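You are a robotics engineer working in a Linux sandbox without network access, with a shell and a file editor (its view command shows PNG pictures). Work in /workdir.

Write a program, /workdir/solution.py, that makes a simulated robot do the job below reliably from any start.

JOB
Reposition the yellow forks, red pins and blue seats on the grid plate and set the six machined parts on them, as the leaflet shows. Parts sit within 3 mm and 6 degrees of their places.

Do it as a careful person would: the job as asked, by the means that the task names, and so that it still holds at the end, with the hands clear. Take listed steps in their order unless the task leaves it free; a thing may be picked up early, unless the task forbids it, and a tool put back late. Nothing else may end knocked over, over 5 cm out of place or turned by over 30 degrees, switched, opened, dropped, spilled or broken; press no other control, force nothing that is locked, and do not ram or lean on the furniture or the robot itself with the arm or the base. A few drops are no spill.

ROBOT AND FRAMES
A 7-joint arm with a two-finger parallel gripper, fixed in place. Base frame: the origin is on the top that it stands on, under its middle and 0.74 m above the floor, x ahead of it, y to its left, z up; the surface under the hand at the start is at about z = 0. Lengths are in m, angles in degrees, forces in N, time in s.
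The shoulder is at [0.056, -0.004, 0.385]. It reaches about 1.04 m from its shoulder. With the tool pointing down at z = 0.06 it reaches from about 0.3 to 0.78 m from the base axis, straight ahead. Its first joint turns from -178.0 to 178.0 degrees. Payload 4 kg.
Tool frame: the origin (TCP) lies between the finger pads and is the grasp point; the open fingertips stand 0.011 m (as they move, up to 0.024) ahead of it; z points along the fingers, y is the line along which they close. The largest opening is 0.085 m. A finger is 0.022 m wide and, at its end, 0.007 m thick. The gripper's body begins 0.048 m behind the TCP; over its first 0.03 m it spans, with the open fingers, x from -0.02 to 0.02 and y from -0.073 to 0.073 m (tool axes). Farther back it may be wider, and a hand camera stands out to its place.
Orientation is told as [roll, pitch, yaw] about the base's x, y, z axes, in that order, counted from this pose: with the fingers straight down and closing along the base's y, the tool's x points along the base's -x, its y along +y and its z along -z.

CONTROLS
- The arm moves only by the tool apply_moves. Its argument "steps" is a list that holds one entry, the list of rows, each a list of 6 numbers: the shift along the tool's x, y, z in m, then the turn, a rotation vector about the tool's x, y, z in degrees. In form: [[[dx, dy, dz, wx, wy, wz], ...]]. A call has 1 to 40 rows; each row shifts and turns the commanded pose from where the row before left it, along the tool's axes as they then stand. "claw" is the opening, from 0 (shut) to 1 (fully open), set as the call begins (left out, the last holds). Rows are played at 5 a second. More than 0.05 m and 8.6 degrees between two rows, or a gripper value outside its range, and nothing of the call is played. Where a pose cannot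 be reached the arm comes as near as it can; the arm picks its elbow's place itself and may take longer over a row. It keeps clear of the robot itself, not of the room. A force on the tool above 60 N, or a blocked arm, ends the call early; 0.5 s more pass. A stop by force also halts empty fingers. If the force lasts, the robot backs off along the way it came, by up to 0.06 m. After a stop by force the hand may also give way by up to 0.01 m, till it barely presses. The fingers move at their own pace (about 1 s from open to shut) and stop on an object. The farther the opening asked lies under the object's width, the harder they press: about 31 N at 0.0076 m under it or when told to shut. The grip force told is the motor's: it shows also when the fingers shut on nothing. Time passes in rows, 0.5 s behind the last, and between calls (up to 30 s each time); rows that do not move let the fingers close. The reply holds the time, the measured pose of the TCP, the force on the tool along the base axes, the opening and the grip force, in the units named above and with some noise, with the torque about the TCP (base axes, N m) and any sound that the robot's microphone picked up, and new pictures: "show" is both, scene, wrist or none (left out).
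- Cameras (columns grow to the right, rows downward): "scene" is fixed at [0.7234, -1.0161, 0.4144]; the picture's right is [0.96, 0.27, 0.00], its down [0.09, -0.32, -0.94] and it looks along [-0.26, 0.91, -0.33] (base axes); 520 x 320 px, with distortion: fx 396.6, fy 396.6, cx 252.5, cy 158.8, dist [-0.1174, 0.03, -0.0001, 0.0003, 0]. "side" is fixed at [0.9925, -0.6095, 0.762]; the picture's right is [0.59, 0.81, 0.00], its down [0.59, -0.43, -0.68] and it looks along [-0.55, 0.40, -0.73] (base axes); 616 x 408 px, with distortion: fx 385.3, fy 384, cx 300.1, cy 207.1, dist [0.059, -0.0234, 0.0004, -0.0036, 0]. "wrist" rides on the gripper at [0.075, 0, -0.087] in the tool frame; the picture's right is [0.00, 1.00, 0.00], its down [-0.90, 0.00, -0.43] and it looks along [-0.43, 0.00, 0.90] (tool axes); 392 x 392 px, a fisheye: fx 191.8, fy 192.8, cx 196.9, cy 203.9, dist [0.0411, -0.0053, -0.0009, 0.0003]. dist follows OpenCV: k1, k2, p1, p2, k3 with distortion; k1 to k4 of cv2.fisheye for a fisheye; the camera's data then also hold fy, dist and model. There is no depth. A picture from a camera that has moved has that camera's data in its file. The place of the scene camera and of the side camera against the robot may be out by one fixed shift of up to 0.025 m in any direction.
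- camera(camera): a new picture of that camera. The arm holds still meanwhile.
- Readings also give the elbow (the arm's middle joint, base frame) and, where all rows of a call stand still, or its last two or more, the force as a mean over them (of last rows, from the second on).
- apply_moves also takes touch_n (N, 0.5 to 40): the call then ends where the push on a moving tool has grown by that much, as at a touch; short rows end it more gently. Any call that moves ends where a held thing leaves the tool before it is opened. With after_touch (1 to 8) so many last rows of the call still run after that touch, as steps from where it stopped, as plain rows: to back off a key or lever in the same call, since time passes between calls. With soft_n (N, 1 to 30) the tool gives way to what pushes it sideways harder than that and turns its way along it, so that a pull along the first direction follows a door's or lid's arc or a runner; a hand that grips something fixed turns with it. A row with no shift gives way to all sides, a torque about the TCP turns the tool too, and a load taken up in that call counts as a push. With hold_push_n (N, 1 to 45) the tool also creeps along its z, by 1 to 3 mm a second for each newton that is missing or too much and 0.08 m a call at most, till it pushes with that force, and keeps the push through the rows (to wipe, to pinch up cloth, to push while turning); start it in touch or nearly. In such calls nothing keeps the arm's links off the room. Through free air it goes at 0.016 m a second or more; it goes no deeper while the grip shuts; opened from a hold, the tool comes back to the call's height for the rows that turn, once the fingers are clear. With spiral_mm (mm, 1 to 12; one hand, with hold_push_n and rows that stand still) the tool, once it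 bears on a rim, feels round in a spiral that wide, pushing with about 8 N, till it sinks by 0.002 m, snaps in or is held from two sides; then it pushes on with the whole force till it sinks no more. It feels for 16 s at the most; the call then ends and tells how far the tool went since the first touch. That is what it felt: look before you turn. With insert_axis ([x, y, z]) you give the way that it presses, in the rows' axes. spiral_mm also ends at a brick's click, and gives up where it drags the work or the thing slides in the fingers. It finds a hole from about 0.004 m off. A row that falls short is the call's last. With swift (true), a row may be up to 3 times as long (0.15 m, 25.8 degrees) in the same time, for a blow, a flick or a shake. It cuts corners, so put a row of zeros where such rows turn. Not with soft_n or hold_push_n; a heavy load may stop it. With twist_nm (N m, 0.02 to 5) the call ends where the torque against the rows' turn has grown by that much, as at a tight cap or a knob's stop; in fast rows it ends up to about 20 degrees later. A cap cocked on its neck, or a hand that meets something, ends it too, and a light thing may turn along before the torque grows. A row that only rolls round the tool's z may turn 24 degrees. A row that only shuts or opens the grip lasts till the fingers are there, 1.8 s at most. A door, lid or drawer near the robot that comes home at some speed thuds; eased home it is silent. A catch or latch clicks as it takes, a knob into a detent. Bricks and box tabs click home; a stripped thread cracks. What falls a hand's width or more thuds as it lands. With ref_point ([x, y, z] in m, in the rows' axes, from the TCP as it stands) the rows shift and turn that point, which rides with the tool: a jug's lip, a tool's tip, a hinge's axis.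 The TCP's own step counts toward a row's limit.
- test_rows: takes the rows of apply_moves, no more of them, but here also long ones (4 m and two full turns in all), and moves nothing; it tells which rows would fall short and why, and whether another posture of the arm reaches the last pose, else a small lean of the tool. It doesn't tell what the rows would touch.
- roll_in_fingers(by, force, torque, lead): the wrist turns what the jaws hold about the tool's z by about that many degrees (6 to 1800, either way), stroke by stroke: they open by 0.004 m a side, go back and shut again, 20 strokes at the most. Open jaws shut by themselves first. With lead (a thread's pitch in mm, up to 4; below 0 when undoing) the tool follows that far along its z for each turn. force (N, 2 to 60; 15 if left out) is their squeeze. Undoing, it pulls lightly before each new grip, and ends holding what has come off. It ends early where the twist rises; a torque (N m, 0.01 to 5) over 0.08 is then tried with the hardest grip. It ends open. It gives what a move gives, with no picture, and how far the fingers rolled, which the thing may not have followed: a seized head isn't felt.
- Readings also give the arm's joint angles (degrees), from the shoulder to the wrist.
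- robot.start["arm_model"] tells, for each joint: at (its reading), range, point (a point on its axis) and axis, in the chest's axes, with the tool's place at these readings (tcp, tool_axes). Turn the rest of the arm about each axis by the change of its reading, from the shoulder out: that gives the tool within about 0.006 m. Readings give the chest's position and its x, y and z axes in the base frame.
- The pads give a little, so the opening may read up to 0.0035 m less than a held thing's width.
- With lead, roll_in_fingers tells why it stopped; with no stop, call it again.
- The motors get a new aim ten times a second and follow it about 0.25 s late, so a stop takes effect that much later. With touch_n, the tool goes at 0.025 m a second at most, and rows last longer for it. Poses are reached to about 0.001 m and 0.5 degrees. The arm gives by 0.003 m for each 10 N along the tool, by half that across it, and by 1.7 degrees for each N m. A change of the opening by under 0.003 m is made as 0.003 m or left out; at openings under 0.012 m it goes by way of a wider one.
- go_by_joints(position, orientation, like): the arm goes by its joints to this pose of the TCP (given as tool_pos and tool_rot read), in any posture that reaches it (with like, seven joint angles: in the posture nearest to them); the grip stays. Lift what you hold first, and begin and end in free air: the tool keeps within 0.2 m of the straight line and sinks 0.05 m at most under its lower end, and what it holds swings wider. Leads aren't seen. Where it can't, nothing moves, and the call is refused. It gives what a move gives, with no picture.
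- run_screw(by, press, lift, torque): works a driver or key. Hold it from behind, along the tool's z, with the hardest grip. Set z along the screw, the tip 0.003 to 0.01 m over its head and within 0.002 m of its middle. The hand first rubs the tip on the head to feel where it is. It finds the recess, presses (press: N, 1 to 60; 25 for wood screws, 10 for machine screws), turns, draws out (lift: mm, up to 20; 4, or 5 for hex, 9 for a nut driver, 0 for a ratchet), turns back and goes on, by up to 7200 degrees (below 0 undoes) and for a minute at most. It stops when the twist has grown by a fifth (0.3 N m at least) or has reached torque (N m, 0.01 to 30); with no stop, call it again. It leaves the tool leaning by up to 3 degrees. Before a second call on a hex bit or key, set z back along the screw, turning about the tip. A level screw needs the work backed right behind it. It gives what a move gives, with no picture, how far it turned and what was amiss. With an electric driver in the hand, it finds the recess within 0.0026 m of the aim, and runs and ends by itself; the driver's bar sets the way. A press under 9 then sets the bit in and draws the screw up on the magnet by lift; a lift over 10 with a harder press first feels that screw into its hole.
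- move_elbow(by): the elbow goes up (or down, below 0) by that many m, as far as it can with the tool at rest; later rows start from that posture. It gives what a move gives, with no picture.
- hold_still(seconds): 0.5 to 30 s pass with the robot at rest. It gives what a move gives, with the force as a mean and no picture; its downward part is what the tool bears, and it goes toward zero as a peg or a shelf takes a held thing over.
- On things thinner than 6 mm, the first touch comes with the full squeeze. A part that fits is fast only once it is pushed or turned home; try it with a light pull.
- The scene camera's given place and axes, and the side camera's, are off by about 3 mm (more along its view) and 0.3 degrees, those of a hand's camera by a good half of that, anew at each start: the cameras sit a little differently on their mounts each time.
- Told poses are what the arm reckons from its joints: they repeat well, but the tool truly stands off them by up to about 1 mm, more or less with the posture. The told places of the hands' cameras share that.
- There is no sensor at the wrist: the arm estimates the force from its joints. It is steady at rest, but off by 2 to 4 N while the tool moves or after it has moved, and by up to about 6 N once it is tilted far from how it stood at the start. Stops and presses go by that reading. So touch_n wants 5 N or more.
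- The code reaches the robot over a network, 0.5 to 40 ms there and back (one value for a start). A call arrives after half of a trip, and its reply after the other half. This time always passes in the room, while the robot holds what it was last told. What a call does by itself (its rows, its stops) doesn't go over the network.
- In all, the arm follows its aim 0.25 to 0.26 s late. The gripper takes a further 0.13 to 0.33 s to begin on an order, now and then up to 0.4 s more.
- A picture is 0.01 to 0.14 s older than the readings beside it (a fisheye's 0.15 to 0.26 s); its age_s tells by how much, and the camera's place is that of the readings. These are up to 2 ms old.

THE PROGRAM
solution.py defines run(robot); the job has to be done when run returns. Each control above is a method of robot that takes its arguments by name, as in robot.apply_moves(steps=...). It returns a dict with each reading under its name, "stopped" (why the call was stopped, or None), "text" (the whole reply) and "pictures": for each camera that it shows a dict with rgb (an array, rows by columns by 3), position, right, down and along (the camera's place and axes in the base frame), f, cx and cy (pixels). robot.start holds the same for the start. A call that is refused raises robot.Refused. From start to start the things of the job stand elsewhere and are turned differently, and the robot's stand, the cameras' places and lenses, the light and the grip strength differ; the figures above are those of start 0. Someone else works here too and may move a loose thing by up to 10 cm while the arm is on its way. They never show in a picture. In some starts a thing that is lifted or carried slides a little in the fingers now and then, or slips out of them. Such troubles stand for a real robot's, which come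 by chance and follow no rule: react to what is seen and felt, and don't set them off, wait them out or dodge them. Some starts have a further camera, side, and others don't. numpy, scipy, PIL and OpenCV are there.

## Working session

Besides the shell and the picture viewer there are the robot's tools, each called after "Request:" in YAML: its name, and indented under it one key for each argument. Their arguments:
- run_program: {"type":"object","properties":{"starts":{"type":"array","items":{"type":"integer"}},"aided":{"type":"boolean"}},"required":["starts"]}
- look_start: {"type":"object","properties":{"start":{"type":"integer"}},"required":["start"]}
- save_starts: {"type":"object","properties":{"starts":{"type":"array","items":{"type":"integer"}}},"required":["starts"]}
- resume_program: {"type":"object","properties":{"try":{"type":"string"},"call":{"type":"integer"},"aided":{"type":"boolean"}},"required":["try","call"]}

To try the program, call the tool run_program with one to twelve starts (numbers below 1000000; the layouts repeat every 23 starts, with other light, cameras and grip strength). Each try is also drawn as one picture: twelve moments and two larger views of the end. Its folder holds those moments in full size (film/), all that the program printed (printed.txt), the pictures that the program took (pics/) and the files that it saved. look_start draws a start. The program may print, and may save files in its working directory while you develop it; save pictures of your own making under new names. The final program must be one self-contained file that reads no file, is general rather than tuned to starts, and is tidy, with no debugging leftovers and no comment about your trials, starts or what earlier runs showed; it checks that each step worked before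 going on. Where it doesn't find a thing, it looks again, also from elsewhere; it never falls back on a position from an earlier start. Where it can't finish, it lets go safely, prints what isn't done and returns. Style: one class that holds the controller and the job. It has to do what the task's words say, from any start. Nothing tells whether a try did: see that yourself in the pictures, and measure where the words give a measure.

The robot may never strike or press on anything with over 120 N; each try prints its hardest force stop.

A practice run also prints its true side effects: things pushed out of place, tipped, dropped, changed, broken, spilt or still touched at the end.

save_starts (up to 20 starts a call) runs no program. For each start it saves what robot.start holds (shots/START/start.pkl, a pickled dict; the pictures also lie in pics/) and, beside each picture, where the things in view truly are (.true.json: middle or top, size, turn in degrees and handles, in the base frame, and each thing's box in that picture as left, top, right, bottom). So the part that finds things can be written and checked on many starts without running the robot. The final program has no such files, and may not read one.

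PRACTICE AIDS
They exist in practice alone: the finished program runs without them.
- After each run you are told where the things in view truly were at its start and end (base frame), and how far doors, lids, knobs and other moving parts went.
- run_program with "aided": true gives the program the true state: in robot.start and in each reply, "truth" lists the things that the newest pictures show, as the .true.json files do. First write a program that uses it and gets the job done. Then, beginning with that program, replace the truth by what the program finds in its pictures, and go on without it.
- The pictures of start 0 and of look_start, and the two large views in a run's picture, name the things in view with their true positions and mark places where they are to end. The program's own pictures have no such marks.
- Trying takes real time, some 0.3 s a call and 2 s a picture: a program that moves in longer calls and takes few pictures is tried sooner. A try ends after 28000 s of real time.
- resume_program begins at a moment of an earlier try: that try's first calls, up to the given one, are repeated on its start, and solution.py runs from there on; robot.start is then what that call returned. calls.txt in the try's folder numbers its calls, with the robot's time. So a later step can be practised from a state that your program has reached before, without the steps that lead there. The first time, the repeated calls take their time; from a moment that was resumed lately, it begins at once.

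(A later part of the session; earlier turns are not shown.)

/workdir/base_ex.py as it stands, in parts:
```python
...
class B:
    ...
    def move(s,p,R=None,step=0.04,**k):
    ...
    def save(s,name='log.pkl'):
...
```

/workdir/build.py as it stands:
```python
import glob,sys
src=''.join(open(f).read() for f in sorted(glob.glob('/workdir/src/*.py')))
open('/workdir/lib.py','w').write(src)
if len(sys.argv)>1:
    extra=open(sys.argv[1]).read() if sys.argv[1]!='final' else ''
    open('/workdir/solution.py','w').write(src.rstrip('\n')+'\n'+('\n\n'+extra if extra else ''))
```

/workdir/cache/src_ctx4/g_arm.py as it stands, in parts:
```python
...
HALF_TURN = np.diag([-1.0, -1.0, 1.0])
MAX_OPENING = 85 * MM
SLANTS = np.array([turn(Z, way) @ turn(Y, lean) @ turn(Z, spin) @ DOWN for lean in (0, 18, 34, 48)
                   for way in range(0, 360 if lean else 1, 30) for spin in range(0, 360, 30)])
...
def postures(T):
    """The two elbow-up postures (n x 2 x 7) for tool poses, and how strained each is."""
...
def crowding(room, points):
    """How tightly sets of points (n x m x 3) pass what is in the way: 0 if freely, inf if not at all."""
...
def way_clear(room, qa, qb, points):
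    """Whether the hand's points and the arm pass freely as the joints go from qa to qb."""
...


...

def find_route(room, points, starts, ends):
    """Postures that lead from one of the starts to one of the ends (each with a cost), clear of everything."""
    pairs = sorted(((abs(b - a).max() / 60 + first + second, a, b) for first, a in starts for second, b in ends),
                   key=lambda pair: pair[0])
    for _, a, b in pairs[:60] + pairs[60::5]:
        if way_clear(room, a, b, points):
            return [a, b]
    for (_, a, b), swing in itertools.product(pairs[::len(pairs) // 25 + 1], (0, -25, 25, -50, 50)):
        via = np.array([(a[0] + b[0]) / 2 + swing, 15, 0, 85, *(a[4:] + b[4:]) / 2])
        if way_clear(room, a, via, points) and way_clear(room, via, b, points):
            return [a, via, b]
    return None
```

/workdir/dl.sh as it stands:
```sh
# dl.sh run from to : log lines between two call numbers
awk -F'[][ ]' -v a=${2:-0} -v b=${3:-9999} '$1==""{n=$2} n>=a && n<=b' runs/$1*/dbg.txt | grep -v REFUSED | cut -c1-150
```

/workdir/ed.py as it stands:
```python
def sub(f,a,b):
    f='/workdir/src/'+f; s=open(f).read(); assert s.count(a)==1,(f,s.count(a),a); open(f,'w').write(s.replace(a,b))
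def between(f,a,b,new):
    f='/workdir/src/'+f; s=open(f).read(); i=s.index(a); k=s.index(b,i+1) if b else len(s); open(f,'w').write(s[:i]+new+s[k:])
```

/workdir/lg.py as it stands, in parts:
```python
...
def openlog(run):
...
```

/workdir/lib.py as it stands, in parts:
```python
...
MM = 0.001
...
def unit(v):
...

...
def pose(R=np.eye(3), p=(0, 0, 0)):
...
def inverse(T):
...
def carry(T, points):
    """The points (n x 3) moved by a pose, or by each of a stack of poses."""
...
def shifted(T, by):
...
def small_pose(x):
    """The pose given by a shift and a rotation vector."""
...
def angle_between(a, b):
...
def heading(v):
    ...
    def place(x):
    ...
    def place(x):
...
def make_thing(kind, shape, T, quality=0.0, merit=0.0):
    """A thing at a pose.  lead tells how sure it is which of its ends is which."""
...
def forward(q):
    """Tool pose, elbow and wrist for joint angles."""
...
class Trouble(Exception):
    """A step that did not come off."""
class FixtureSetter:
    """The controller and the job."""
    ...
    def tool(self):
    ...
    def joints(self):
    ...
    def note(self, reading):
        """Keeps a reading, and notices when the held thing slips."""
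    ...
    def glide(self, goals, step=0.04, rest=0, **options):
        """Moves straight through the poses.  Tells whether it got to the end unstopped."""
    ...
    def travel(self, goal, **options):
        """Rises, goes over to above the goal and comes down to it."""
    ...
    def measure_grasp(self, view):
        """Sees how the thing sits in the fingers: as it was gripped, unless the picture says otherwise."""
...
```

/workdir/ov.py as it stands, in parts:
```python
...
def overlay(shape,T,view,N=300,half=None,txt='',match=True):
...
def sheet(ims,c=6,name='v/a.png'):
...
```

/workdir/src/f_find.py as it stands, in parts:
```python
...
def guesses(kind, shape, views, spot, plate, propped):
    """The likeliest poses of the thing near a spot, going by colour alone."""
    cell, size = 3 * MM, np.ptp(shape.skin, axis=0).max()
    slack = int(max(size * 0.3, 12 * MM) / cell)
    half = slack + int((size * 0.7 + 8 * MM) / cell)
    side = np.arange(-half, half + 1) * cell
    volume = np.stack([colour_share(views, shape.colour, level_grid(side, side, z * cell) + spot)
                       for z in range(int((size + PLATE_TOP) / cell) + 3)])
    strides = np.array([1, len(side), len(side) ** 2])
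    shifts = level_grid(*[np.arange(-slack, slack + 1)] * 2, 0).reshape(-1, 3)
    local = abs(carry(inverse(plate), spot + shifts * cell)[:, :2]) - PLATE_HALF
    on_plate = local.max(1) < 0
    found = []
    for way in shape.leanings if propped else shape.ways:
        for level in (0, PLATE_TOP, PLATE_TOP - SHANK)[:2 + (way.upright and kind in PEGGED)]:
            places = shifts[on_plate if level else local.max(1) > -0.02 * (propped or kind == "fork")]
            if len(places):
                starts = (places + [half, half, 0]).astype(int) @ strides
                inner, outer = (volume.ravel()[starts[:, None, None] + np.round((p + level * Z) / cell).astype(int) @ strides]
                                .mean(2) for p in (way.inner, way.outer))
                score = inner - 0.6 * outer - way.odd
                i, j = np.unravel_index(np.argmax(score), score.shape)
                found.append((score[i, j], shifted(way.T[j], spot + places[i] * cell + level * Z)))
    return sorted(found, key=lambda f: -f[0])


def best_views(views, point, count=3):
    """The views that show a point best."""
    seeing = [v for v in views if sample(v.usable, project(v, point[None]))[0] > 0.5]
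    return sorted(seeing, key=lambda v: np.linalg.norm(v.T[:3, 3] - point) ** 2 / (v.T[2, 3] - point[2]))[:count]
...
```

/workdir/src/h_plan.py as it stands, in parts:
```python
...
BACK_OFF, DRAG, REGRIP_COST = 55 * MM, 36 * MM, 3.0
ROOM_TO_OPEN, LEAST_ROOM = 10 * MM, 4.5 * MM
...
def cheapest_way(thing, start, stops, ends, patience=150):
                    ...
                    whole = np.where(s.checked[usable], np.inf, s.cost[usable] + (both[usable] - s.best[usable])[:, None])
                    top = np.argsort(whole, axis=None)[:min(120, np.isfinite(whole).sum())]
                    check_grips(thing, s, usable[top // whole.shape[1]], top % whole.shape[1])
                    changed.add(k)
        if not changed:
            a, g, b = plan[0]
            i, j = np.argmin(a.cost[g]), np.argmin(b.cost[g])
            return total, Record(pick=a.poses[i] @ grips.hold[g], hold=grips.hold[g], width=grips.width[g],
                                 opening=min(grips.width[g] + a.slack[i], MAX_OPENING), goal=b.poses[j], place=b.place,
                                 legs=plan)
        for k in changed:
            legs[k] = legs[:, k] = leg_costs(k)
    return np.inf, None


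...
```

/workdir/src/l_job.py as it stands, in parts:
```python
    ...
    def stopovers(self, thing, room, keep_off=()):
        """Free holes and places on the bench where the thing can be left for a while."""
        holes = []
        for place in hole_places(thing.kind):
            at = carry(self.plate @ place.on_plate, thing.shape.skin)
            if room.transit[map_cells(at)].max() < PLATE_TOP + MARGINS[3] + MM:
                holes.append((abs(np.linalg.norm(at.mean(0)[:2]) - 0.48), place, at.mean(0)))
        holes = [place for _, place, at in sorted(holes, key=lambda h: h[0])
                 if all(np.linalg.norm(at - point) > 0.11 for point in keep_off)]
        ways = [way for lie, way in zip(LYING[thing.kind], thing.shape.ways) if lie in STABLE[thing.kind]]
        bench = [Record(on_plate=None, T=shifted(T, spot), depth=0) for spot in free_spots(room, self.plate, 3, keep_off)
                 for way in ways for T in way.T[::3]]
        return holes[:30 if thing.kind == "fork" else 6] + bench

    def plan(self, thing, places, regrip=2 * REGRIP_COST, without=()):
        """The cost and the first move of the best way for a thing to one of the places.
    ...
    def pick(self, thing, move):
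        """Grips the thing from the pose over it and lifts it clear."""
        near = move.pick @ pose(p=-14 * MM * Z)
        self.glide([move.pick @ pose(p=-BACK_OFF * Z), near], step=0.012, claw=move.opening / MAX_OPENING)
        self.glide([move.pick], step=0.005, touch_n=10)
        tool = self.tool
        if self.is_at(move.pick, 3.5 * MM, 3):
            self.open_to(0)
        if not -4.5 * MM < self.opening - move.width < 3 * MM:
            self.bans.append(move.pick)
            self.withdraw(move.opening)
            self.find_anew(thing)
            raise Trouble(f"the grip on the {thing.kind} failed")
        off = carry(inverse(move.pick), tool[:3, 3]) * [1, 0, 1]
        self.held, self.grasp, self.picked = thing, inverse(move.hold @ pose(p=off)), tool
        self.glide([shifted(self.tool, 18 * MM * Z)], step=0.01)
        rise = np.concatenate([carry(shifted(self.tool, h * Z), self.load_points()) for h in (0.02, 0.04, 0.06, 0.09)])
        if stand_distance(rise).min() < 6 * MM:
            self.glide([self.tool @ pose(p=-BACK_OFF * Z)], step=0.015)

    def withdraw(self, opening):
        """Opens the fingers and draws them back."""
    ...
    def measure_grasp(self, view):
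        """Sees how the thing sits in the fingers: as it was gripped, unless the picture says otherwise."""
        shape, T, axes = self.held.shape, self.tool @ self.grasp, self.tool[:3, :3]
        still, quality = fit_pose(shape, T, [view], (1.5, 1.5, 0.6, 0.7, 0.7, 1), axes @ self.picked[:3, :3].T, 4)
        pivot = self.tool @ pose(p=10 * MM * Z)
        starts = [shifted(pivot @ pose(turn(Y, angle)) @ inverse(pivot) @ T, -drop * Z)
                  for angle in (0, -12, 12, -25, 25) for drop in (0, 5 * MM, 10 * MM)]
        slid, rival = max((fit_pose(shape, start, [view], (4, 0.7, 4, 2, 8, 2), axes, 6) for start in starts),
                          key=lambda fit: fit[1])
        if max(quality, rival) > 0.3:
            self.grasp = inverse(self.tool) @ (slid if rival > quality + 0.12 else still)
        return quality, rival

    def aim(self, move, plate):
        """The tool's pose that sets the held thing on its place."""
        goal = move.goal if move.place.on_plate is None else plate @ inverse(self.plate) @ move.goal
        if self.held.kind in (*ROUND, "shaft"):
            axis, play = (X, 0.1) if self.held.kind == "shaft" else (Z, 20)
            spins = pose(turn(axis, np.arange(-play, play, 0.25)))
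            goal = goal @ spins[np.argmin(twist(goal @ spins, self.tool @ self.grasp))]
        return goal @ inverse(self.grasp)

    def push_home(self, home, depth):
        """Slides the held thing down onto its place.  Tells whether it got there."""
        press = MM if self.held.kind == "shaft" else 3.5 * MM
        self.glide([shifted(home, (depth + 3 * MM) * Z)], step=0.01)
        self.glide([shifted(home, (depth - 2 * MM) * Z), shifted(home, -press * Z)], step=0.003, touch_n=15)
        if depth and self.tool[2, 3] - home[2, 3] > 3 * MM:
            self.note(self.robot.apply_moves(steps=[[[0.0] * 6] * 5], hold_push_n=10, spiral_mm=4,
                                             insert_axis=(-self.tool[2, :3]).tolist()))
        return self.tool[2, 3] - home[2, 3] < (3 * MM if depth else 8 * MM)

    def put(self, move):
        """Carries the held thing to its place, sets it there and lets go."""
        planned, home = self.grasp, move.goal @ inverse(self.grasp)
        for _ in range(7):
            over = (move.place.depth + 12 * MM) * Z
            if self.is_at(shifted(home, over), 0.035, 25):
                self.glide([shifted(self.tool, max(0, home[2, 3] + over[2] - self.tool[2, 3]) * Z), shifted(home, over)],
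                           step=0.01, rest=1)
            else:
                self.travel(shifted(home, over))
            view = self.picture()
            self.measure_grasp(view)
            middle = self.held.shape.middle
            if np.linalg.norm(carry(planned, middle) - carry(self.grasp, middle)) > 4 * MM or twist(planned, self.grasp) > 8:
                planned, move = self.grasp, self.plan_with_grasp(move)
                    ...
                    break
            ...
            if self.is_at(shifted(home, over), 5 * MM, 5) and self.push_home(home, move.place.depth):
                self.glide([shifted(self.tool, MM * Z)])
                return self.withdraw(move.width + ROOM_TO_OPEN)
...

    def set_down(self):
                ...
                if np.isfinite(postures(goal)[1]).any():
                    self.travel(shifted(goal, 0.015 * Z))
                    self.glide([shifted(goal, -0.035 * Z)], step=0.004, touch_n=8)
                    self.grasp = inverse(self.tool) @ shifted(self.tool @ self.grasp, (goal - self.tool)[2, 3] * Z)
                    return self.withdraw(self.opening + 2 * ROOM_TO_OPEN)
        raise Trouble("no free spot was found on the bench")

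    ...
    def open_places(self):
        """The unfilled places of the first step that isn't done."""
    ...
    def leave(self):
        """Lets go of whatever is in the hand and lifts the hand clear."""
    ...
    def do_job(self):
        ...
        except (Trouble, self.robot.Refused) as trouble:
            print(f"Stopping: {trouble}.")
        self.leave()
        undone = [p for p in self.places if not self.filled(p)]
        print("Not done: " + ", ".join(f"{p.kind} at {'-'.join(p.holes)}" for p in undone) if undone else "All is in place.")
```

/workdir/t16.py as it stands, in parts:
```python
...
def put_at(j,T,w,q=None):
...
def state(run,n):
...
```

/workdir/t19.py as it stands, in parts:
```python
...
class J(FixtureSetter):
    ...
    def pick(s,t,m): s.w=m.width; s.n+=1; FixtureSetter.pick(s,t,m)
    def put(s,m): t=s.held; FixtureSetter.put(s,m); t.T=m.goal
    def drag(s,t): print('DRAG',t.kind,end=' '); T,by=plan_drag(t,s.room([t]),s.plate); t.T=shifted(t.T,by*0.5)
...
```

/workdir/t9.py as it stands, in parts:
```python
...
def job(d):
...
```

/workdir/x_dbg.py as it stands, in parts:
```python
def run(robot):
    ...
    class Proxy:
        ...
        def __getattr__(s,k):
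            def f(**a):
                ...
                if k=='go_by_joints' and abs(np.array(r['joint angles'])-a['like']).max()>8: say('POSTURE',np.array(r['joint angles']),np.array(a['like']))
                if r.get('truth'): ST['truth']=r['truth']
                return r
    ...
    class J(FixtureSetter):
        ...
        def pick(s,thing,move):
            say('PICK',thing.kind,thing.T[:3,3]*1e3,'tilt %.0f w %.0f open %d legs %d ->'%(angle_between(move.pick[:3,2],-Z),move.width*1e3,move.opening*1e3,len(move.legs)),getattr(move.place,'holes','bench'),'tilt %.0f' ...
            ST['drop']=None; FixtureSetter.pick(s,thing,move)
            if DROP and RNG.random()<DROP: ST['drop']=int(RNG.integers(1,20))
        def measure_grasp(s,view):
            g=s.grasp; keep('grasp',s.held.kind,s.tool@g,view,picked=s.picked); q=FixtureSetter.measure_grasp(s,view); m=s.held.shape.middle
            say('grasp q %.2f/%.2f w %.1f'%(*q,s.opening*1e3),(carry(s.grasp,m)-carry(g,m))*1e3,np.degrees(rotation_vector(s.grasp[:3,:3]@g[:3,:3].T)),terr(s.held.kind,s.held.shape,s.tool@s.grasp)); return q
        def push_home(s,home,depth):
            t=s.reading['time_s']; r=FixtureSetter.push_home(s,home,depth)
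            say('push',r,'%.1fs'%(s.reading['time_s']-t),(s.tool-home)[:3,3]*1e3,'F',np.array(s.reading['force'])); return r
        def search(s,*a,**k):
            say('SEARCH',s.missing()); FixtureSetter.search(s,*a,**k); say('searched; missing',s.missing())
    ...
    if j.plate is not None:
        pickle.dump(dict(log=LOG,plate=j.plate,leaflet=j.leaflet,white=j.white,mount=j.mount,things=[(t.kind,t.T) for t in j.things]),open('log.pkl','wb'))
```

```bash
cd /workdir && export OMP_NUM_THREADS=1 OPENBLAS_NUM_THREADS=1 && cat > t29.py <<'E'
from t16 import *
ims=[]
for run,n in (('020_start12',58),('020_start6',72)):
    d=openlog(run); e=[e for e in d['log'] if e['n']==n and e['tag']=='grasp'][0]; v=vw(d,e); j=job(d); put_at(j,v.tool,v.opening); j.held=make_thing('pin',SH['pin'],e['T']); j.grasp=inverse(j.tool)@e['T']; j.picked=e['picked']
    print([t for t in e['truth'] if 'pin' in t['name'] and np.linalg.norm(np.array(t['centre'])-v.tool[:3,3])<0.04]); print(j.grasp)
    ims.append(overlay(SH['pin'],e['T'],v,250)); j.measure_grasp(v); ims.append(overlay(SH['pin'],j.tool@j.grasp,v,250))
sheet(ims,4)
j,t=state('020_start8',162); print(j.plate[:3,3],j.leaflet[:3,3],heading(j.leaflet[:3,0]),j.tool, j.joints, forward(j.joints)[1:])
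E
rm -f v/a.png; python3 t29.py; grep -n "16[0-9] " runs/020_start8/calls.txt | head; ls runs/020_start8/film; grep "^\[164" runs/020_start8/dbg.txt
```

```text
[{'name': 'red locating pin', 'centre': [0.379, 0.487, 0.022], 'size': [0.024, 0.024, 0.047], 'yaw': -180.0, 'tilt': 90, 'foot_top_z': [0.008, 0.036]}]
[[ 0.     -0.     -1.      0.0183]
 [ 0.      1.     -0.      0.    ]
 [ 1.     -0.      0.      0.0137]
 [ 0.      0.      0.      1.    ]]
[{'name': 'red locating pin', 'centre': [0.628, -0.088, 0.023], 'size': [0.024, 0.024, 0.047], 'yaw': 1.0, 'tilt': 90, 'foot_top_z': [0.009, 0.037]}]
[[ 0.     -0.     -1.      0.0211]
 [-0.      1.      0.      0.    ]
 [ 1.      0.      0.      0.0141]
 [ 0.      0.      0.      1.    ]]
[ 0.5502 -0.1648  0.02  ] [ 0.6486  0.0467 -0.    ] 6.012812434165574 [[-0.0565  0.9982  0.0213  0.3286]
 [ 0.9241  0.0604 -0.3772  0.0333]
 [-0.3778 -0.0016 -0.9259  0.0815]
 [ 0.      0.      0.      1.    ]] [ 29.8012  44.9857   0.     134.2029  61.6856  22.5742   2.136 ] (array([0.324 , 0.1376, 0.6824]), array([0.322 , 0.1501, 0.3681]))
160:160 312.9 s apply_moves
161:161 312.9 s camera
162:162 315.5 s apply_moves
163:163 316.4 s apply_moves
164:164 317.2 s apply_moves
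165:165 318.5 s apply_moves
166:166 321.4 s apply_moves
167:167 321.5 s camera
168:168 323.9 s apply_moves
169:169 324.0 s camera
00_0s.png
01_31s.png
02_69s.png
03_89s.png
04_117s.png
05_155s.png
06_196s.png
07_250s.png
08_316s.png
09_373s.png
10_471s.png
11_576s.png
[164 t316] STOP apply_moves stopped in row 2: the arm was blocked (forearm on something outside); the commanded pose i
```

View /workdir/v/a.png

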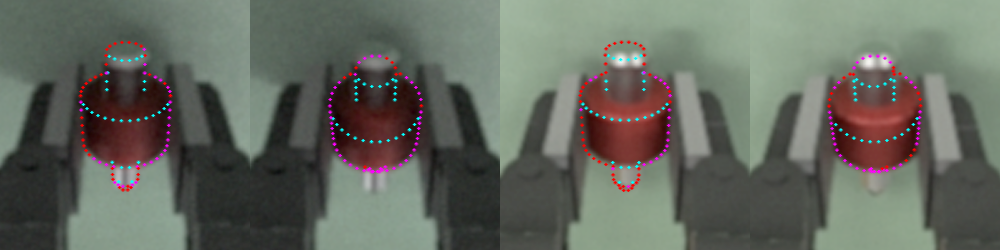

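```bash
cd /workdir && python3 -c "
from PIL import Image
im=Image.open('runs/020_start8/film/08_316s.png'); print(im.size); im.thumbnail((900,700)); im.save('v/b.png')"; sed -n 150,166p runs/020_start8/calls.txt; sh dl.sh 020_start8 150 170; grep -rn "blocked" runs/*/dbg.txt | cut -c1-150
```

```text
(640, 400)
150 278.0 s camera
151 279.4 s apply_moves
152 281.2 s apply_moves
153 299.0 s apply_moves
154 299.7 s apply_moves
155 301.3 s apply_moves
156 302.6 s apply_moves
157 302.6 s camera
158 305.7 s apply_moves
159 311.0 s go_by_joints
160 312.9 s apply_moves
161 312.9 s camera
162 315.5 s apply_moves
163 316.4 s apply_moves
164 317.2 s apply_moves
165 318.5 s apply_moves
166 321.4 s apply_moves
[151 t278] grasp q 0.70/0.78 w 37.6 [-0.6  0.2 -0.5] [0.  0.3 0. ] err [-1.   0.2  1.2] tilt 1/2
[154 t299] push True 21.0s [ 0.1  0.4 -0.4] F [ 1.7 -6.1  6.7]
[158 t303] confirm seat q 0.79 moved 0.5 2.0 err [ 0.2 -0.7  0.1] tilt 0/0 PLACED 
[162 t313] confirm seat q 0.82 moved 2.0 1.7 err [ 1.3 -0.2 -0.1] tilt 90/90  
[162 t313] PICK seat [333.9 -22.   18.9] tilt 22 w 38 open 47 legs 1 -> ['G4'] tilt 68
[164 t316] STOP apply_moves stopped in row 2: the arm was blocked (forearm on something outside); the commanded pose i
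[166 t318] forget seat [333.9 -22.   18.9]
[166 t318] SEARCH ['seat']
[170 t324] searched; missing []
*** Trying again: the grip on the seat failed.
runs/020_start8/dbg.txt:48:[164 t316] STOP apply_moves stopped in row 2: the arm was blocked (forearm on something outside); the commanded pose i
```

View /workdir/v/b.png

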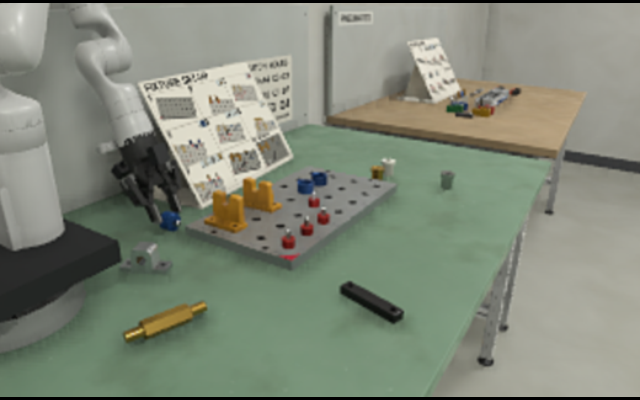

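```bash
cd /workdir && cat > x_q.py <<'E'
def run(robot):
    np.set_printoptions(precision=3,suppress=True,linewidth=200)
    j=FixtureSetter.__new__(FixtureSetter); j.robot=robot; j.reading=robot.start; j.held=None
    def say(): print(j.joints.round(0),np.array(j.reading['elbow']),forward(j.joints)[1],forward(j.joints)[2],j.tool[:3,3],j.reading.get('stopped'),j.reading['force'])
    say(); T=j.tool
    for k in range(1,6):
        ok=j.glide([T@pose(p=0.011*k*Z)],step=0.012); say()
        if not ok: break
    j.glide([T]); say()
    for by in (0.05,0.1):
        try: j.note(robot.move_elbow(by=by)); say()
        except robot.Refused as e: print(e)
E
python3 build.py x_q.py
```

```text
(no output)
```

Request:
resume_program:
  try: "020_start8"
  call: 162
  aided: true

```text
start 8: the program ran to its end; ended at 319 s after 4 calls; force stops 0; side effects: none; picture: runs/021_start8/film.png
truly, at the start (base frame, m): yellow fork middle [0.7, -0.251, 0.045], turned 0.0 degrees; yellow fork middle [0.578, -0.34, 0.018], turned 103.0 degrees; red locating pin middle [0.372, -0.373, 0.024], turned 150.0 degrees; red locating pin middle [0.495, -0.022, 0.024], turned 122.0 degrees; red locating pin middle [0.68, -0.324, 0.024], turned -90.0 degrees; red locating pin middle [0.473, -0.361, 0.024], turned 49.0 degrees; blue seat middle [0.331, -0.004, 0.019], turned 5.0 degrees; blue seat middle [0.669, -0.002, 0.019], turned 1.0 degrees; blue seat middle [0.61, -0.135, 0.025], turned 0.0 degrees; brass shaft middle [0.106, -0.233, 0.012], turned -18.0 degrees; pillow block middle [0.2, -0.078, 0.022], turned 117.0 degrees; black tie bar middle [0.311, -0.445, 0.008], turned -106.0 degrees; brass bush middle [0.803, -0.222, 0.02], turned 128.0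 degrees; steel bush middle [0.862, -0.382, 0.02], turned -142.0 degrees; nylon bush middle [0.873, -0.22, 0.02], turned -24.0 degrees
truly, at the end (base frame, m): yellow fork middle [0.374, -0.105, 0.045], turned -90.0 degrees; yellow fork middle [0.486, -0.105, 0.045], turned 90.0 degrees; red locating pin middle [0.55, -0.195, 0.031], turned 163.0 degrees; red locating pin middle [0.49, -0.255, 0.031], turned 45.0 degrees; red locating pin middle [0.37, -0.255, 0.031], turned -110.0 degrees; red locating pin middle [0.431, -0.255, 0.031], turned -174.0 degrees; blue seat middle [0.339, -0.003, 0.019], turned 5.0 degrees; blue seat middle [0.671, -0.134, 0.025], turned -35.0 degrees; blue seat middle [0.61, -0.135, 0.025], turned 0.0 degrees; brass shaft middle [0.106, -0.233, 0.012], turned -18.0 degrees; pillow block middle [0.2, -0.078, 0.022], turned 117.0 degrees; black tie bar middle [0.311, -0.445, 0.008], turned -106.0 degrees; brass bush middle [0.803, -0.222, 0.02], turned 128.0 degrees; steel bush middle [0.862, -0.382, 0.02], turned -142.0 degrees; nylon bush middle [0.873, -0.22, 0.02], turned -24.0 degrees; leaflet middle [0.638, 0.14, 0.133], turned 6.0 degrees
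[ 44.  53.  23. 135.  48.   3.  17.] [0.307 0.231 0.635] [0.31  0.226 0.637] [0.322 0.135 0.336] [0.336 0.021 0.049] None [-0.5, -1.2, 0.4]
[ 44.  53.  24. 136.  48.   2.  17.] [0.307 0.231 0.636] [0.31  0.225 0.638] [0.324 0.131 0.338] [0.34  0.021 0.049] stopped in row 1: the arm was blocked (forearm on something outside); the commanded pose is now the measured one [0.6, -1.5, 0.4]
[ 44.  53.  22. 135.  49.   3.  17.] [0.308 0.228 0.637] [0.311 0.223 0.639] [0.324 0.133 0.337] [0.337 0.021 0.05 ] None [0.9, -0.8, 1.4]
[ 40.  52.  18. 135.  71.   6.  -5.] [0.317 0.212 0.641] [0.32  0.207 0.643] [0.323 0.133 0.337] [0.337 0.021 0.049] None [0.2, -1.4, 1.4]
[ 35.  51.  10. 135.  81.  12. -15.] [0.334 0.182 0.647] [0.337 0.177 0.648] [0.324 0.134 0.337] [0.337 0.021 0.049] None [0.2, -1.0, 0.1]
```

```bash
cd /workdir && export OMP_NUM_THREADS=1 OPENBLAS_NUM_THREADS=1 && cat > e1.py <<'E'
from ed import *
sub('f_find.py','cell, size = 3 * MM, np.ptp(shape.skin, axis=0).max()','cell, size = 3 * MM, 2 * np.linalg.norm(shape.skin - shape.middle, axis=1).max()')
sub('f_find.py','slack = int(max(size * 0.3, 12 * MM) / cell)','slack = int(max(np.ptp(shape.skin, axis=0).max() * 0.3, 12 * MM) / cell)')
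sub('f_find.py','int((size * 0.7 + 8 * MM) / cell)','int((size / 2 + 12 * MM) / cell)')
between('g_arm.py','    found = []\n    for slant','def find_route','''    found = []
    for slant in (0, 0.6, -0.6) + (-2,) * bool(np.hypot(*T[:2, 3]) > FAR):
        way = Z + slant * unit(T[:3, 3] * [1, 1, 0])
        tight = crowding(room, carry(shifted(T, fine[:, None] * way), points))
        blocked = (np.isinf(tight) | (tight > max(tight[0], 1)) & (slant < -1)) & (slant != 0)
        tops = shifted(T, lifts[:, None] * way)
        q, strain = postures(tops)
        # What is dropped from high up and far out may bounce out of reach.
        costs = lifts * (5 + 60 * np.maximum(np.hypot(*tops[:, :2, 3].T) - FAR, 0)) + 1.2 * (slant != 0)
        for k, w in itertools.product(range(np.sum(lifts < fine[blocked].min(initial=1))), (0, 1)):
            if (k == 0 or np.isfinite(strain[k, w]) or 25 < q[k, w, 3] < 144) and abs(q[k, w] - q[0, w]).max() < 100 \\
                    and (k or not slant) and way_clear(room, q[k, w], q[k, w], points):
                found.append((costs[k] + min(strain[:k + 1, w].max(), 1), q[k, w], np.isfinite(strain[:k + 1, w]).all()))
    return found


''')
sub('g_arm.py','MAX_OPENING = 85 * MM\n','MAX_OPENING, FAR = 85 * MM, 0.8\n')
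sub('l_job.py','''        if max(quality, rival) > 0.3:
            self.grasp = inverse(self.tool) @ (slid if rival > quality + 0.12 else still)
        return quality, rival
''','''        if max(quality, rival) > 0.3:
            self.grasp = inverse(self.tool) @ (slid if rival > quality + 0.12 else still)
''')
sub('l_job.py','''        goal = move.goal if move.place.on_plate is None else plate @ inverse(self.plate) @ move.goal
''','''        goal = plate @ inverse(self.plate) @ move.goal
''')
sub('l_job.py','''        if depth and self.tool[2, 3] - home[2, 3] > 3 * MM:''','''        if self.tool[2, 3] - home[2, 3] > 3 * MM:''')
sub('l_job.py','''< (3 * MM if depth else 8 * MM)
''','''< 3 * MM
''')
sub('l_job.py','''        for _ in range(7):
            over =''','''        for _ in range(7):
            if move.place.on_plate is None:
                return self.lower(home)
            over =''')
sub('l_job.py','''    def put(self, move):''','''    def lower(self, goal):
        """Takes the held thing to the bench, feels for it and lets go."""
        self.travel(shifted(goal, 0.015 * Z))
        self.glide([shifted(goal, -0.035 * Z)], step=0.004, touch_n=10)
        self.grasp = inverse(self.tool) @ shifted(self.tool @ self.grasp, (goal - self.tool)[2, 3] * Z)
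        self.glide([shifted(self.tool, 2 * MM * Z)])
        self.withdraw(self.opening + ROOM_TO_OPEN)

    def put(self, move):''')
between('l_job.py','''                    self.travel(shifted(goal, 0.015 * Z))
                    self.glide([shifted(goal, -0.035''','''        raise Trouble("no free spot''','''                    return self.lower(goal)
''')
sub('l_job.py','''            print(f"Stopping: {trouble}.")
        self.leave()
''','''            print(f"Stopping: {trouble}.")
        finally:
            self.leave()
''')
sub('h_plan.py','''goal=b.poses[j], place=b.place,
                                 legs=plan)''','''goal=b.poses[j], place=b.place)''')
sub('l_job.py','''T=shifted(T, spot), depth=0) for''','''T=shifted(T, spot)) for''')
E
python3 e1.py; python3 - <<'E'
s=open('/workdir/x_dbg.py').read()
s=s.replace("q=FixtureSetter.measure_grasp(s,view); m=","FixtureSetter.measure_grasp(s,view); m=").replace("'grasp q %.2f/%.2f w %.1f'%(*q,s.opening*1e3)","'grasp w %.1f'%(s.opening*1e3)").replace("; return q\n","\n")
s=s.replace(" legs %d ->'"," ->'").replace(",len(move.legs))",")")
s=s.replace("                if r.get('truth'): ST","                if 'joint angles' in r: JL.append((Proxy.n,k,a,r['joint angles'],r['tool_pos'],r['tool_rot'],r.get('stopped'),r.get('force')))\n                if r.get('truth'): ST").replace("LOG=[];","LOG=[]; JL=[];").replace("dict(log=LOG,","dict(log=LOG,joints=JL,")
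s=s.replace("RNG.integers(1,20)","RNG.integers(1,11)")
s=s.replace("        def search(s,","""        def lower(s,goal):
            t=s.held; FixtureSetter.lower(s,goal); say('lowered',goal[:3,3]*1e3,(s.tool@pose(p=BACK_OFF*Z)-goal)[:3,3]*1e3)
        def search(s,""")
open('/workdir/x_dbg.py','w').write(s)
E
sed 's/DROP=0;/DROP=0.3;/' x_dbg.py > x_drop.py; python3 build.py x_drop.py; sed -i 's/    def put(s,m): t=s.held; FixtureSetter.put(s,m); t.T=m.goal/    def put(s,m): t=s.held; FixtureSetter.put(s,m); t.T=m.goal/' t19.py; (python3 t19.py 12 9 6 > o1 2>&1 & python3 t19.py 7 4 8 > o2 2>&1; wait); cat o1 o2; sed -i 's/^print(c,.*$//' t29.py; cat > t29.py <<'E'
from t16 import *
np.set_printoptions(precision=3,suppress=True,linewidth=200)
j,t=state('020_start9',20); j.last=None
c,m=j.plan(t,j.open_places(),6)
put_at(j,shifted(m.pick,0.018*Z),m.width); j.held=t; j.grasp=inverse(m.hold); f=j.robot; f.T=j.tool; f.q=j.joints; f.r=j.reading
old=f.apply_moves
def am(steps,**k):
    T=f.T
    for r in steps[0][:9]:
        T=T@small_pose(np.r_[r[:3],np.radians(r[3:])]); print(T[:3,3],'%.0f'%angle_between(T[:3,2],-Z))
    return old(steps,**k)
f.apply_moves=am
j.travel(shifted(m.goal@m.hold,0.012*Z)); print(f.calls)
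E
python3 t29.py
```

```text
12 picks 16 vias 0 sim 350 cpu 15
9 picks 18 vias 0 sim 349 cpu 18
6 picks 17 vias 0 sim 377 cpu 20
7 picks 17 vias 0 sim 371 cpu 17
4 picks 18 vias 0 sim 408 cpu 22
8 picks 16 vias 0 sim 322 cpu 17
[0.961 0.09  0.068] 59
[0.961 0.09  0.096] 59
[0.961 0.09  0.124] 59
[0.412 0.013 0.261] 60
[0.412 0.013 0.222] 60
[0.412 0.013 0.184] 60
[0.412 0.013 0.145] 60
[0.412 0.013 0.106] 60
[0.412 0.013 0.068] 60
[0.412 0.013 0.029] 60
[0.412 0.013 0.029] 60
['r3', 'J109', 'J109', 'r8']
```

```bash
cd /workdir && python3 - <<'E'
from ed import *
sub('l_job.py','self.glide([shifted(self.tool, 2 * MM * Z)])','self.glide([shifted(self.tool, MM * Z)])')
E
python3 build.py x_drop.py
```

```text
(no output)
```

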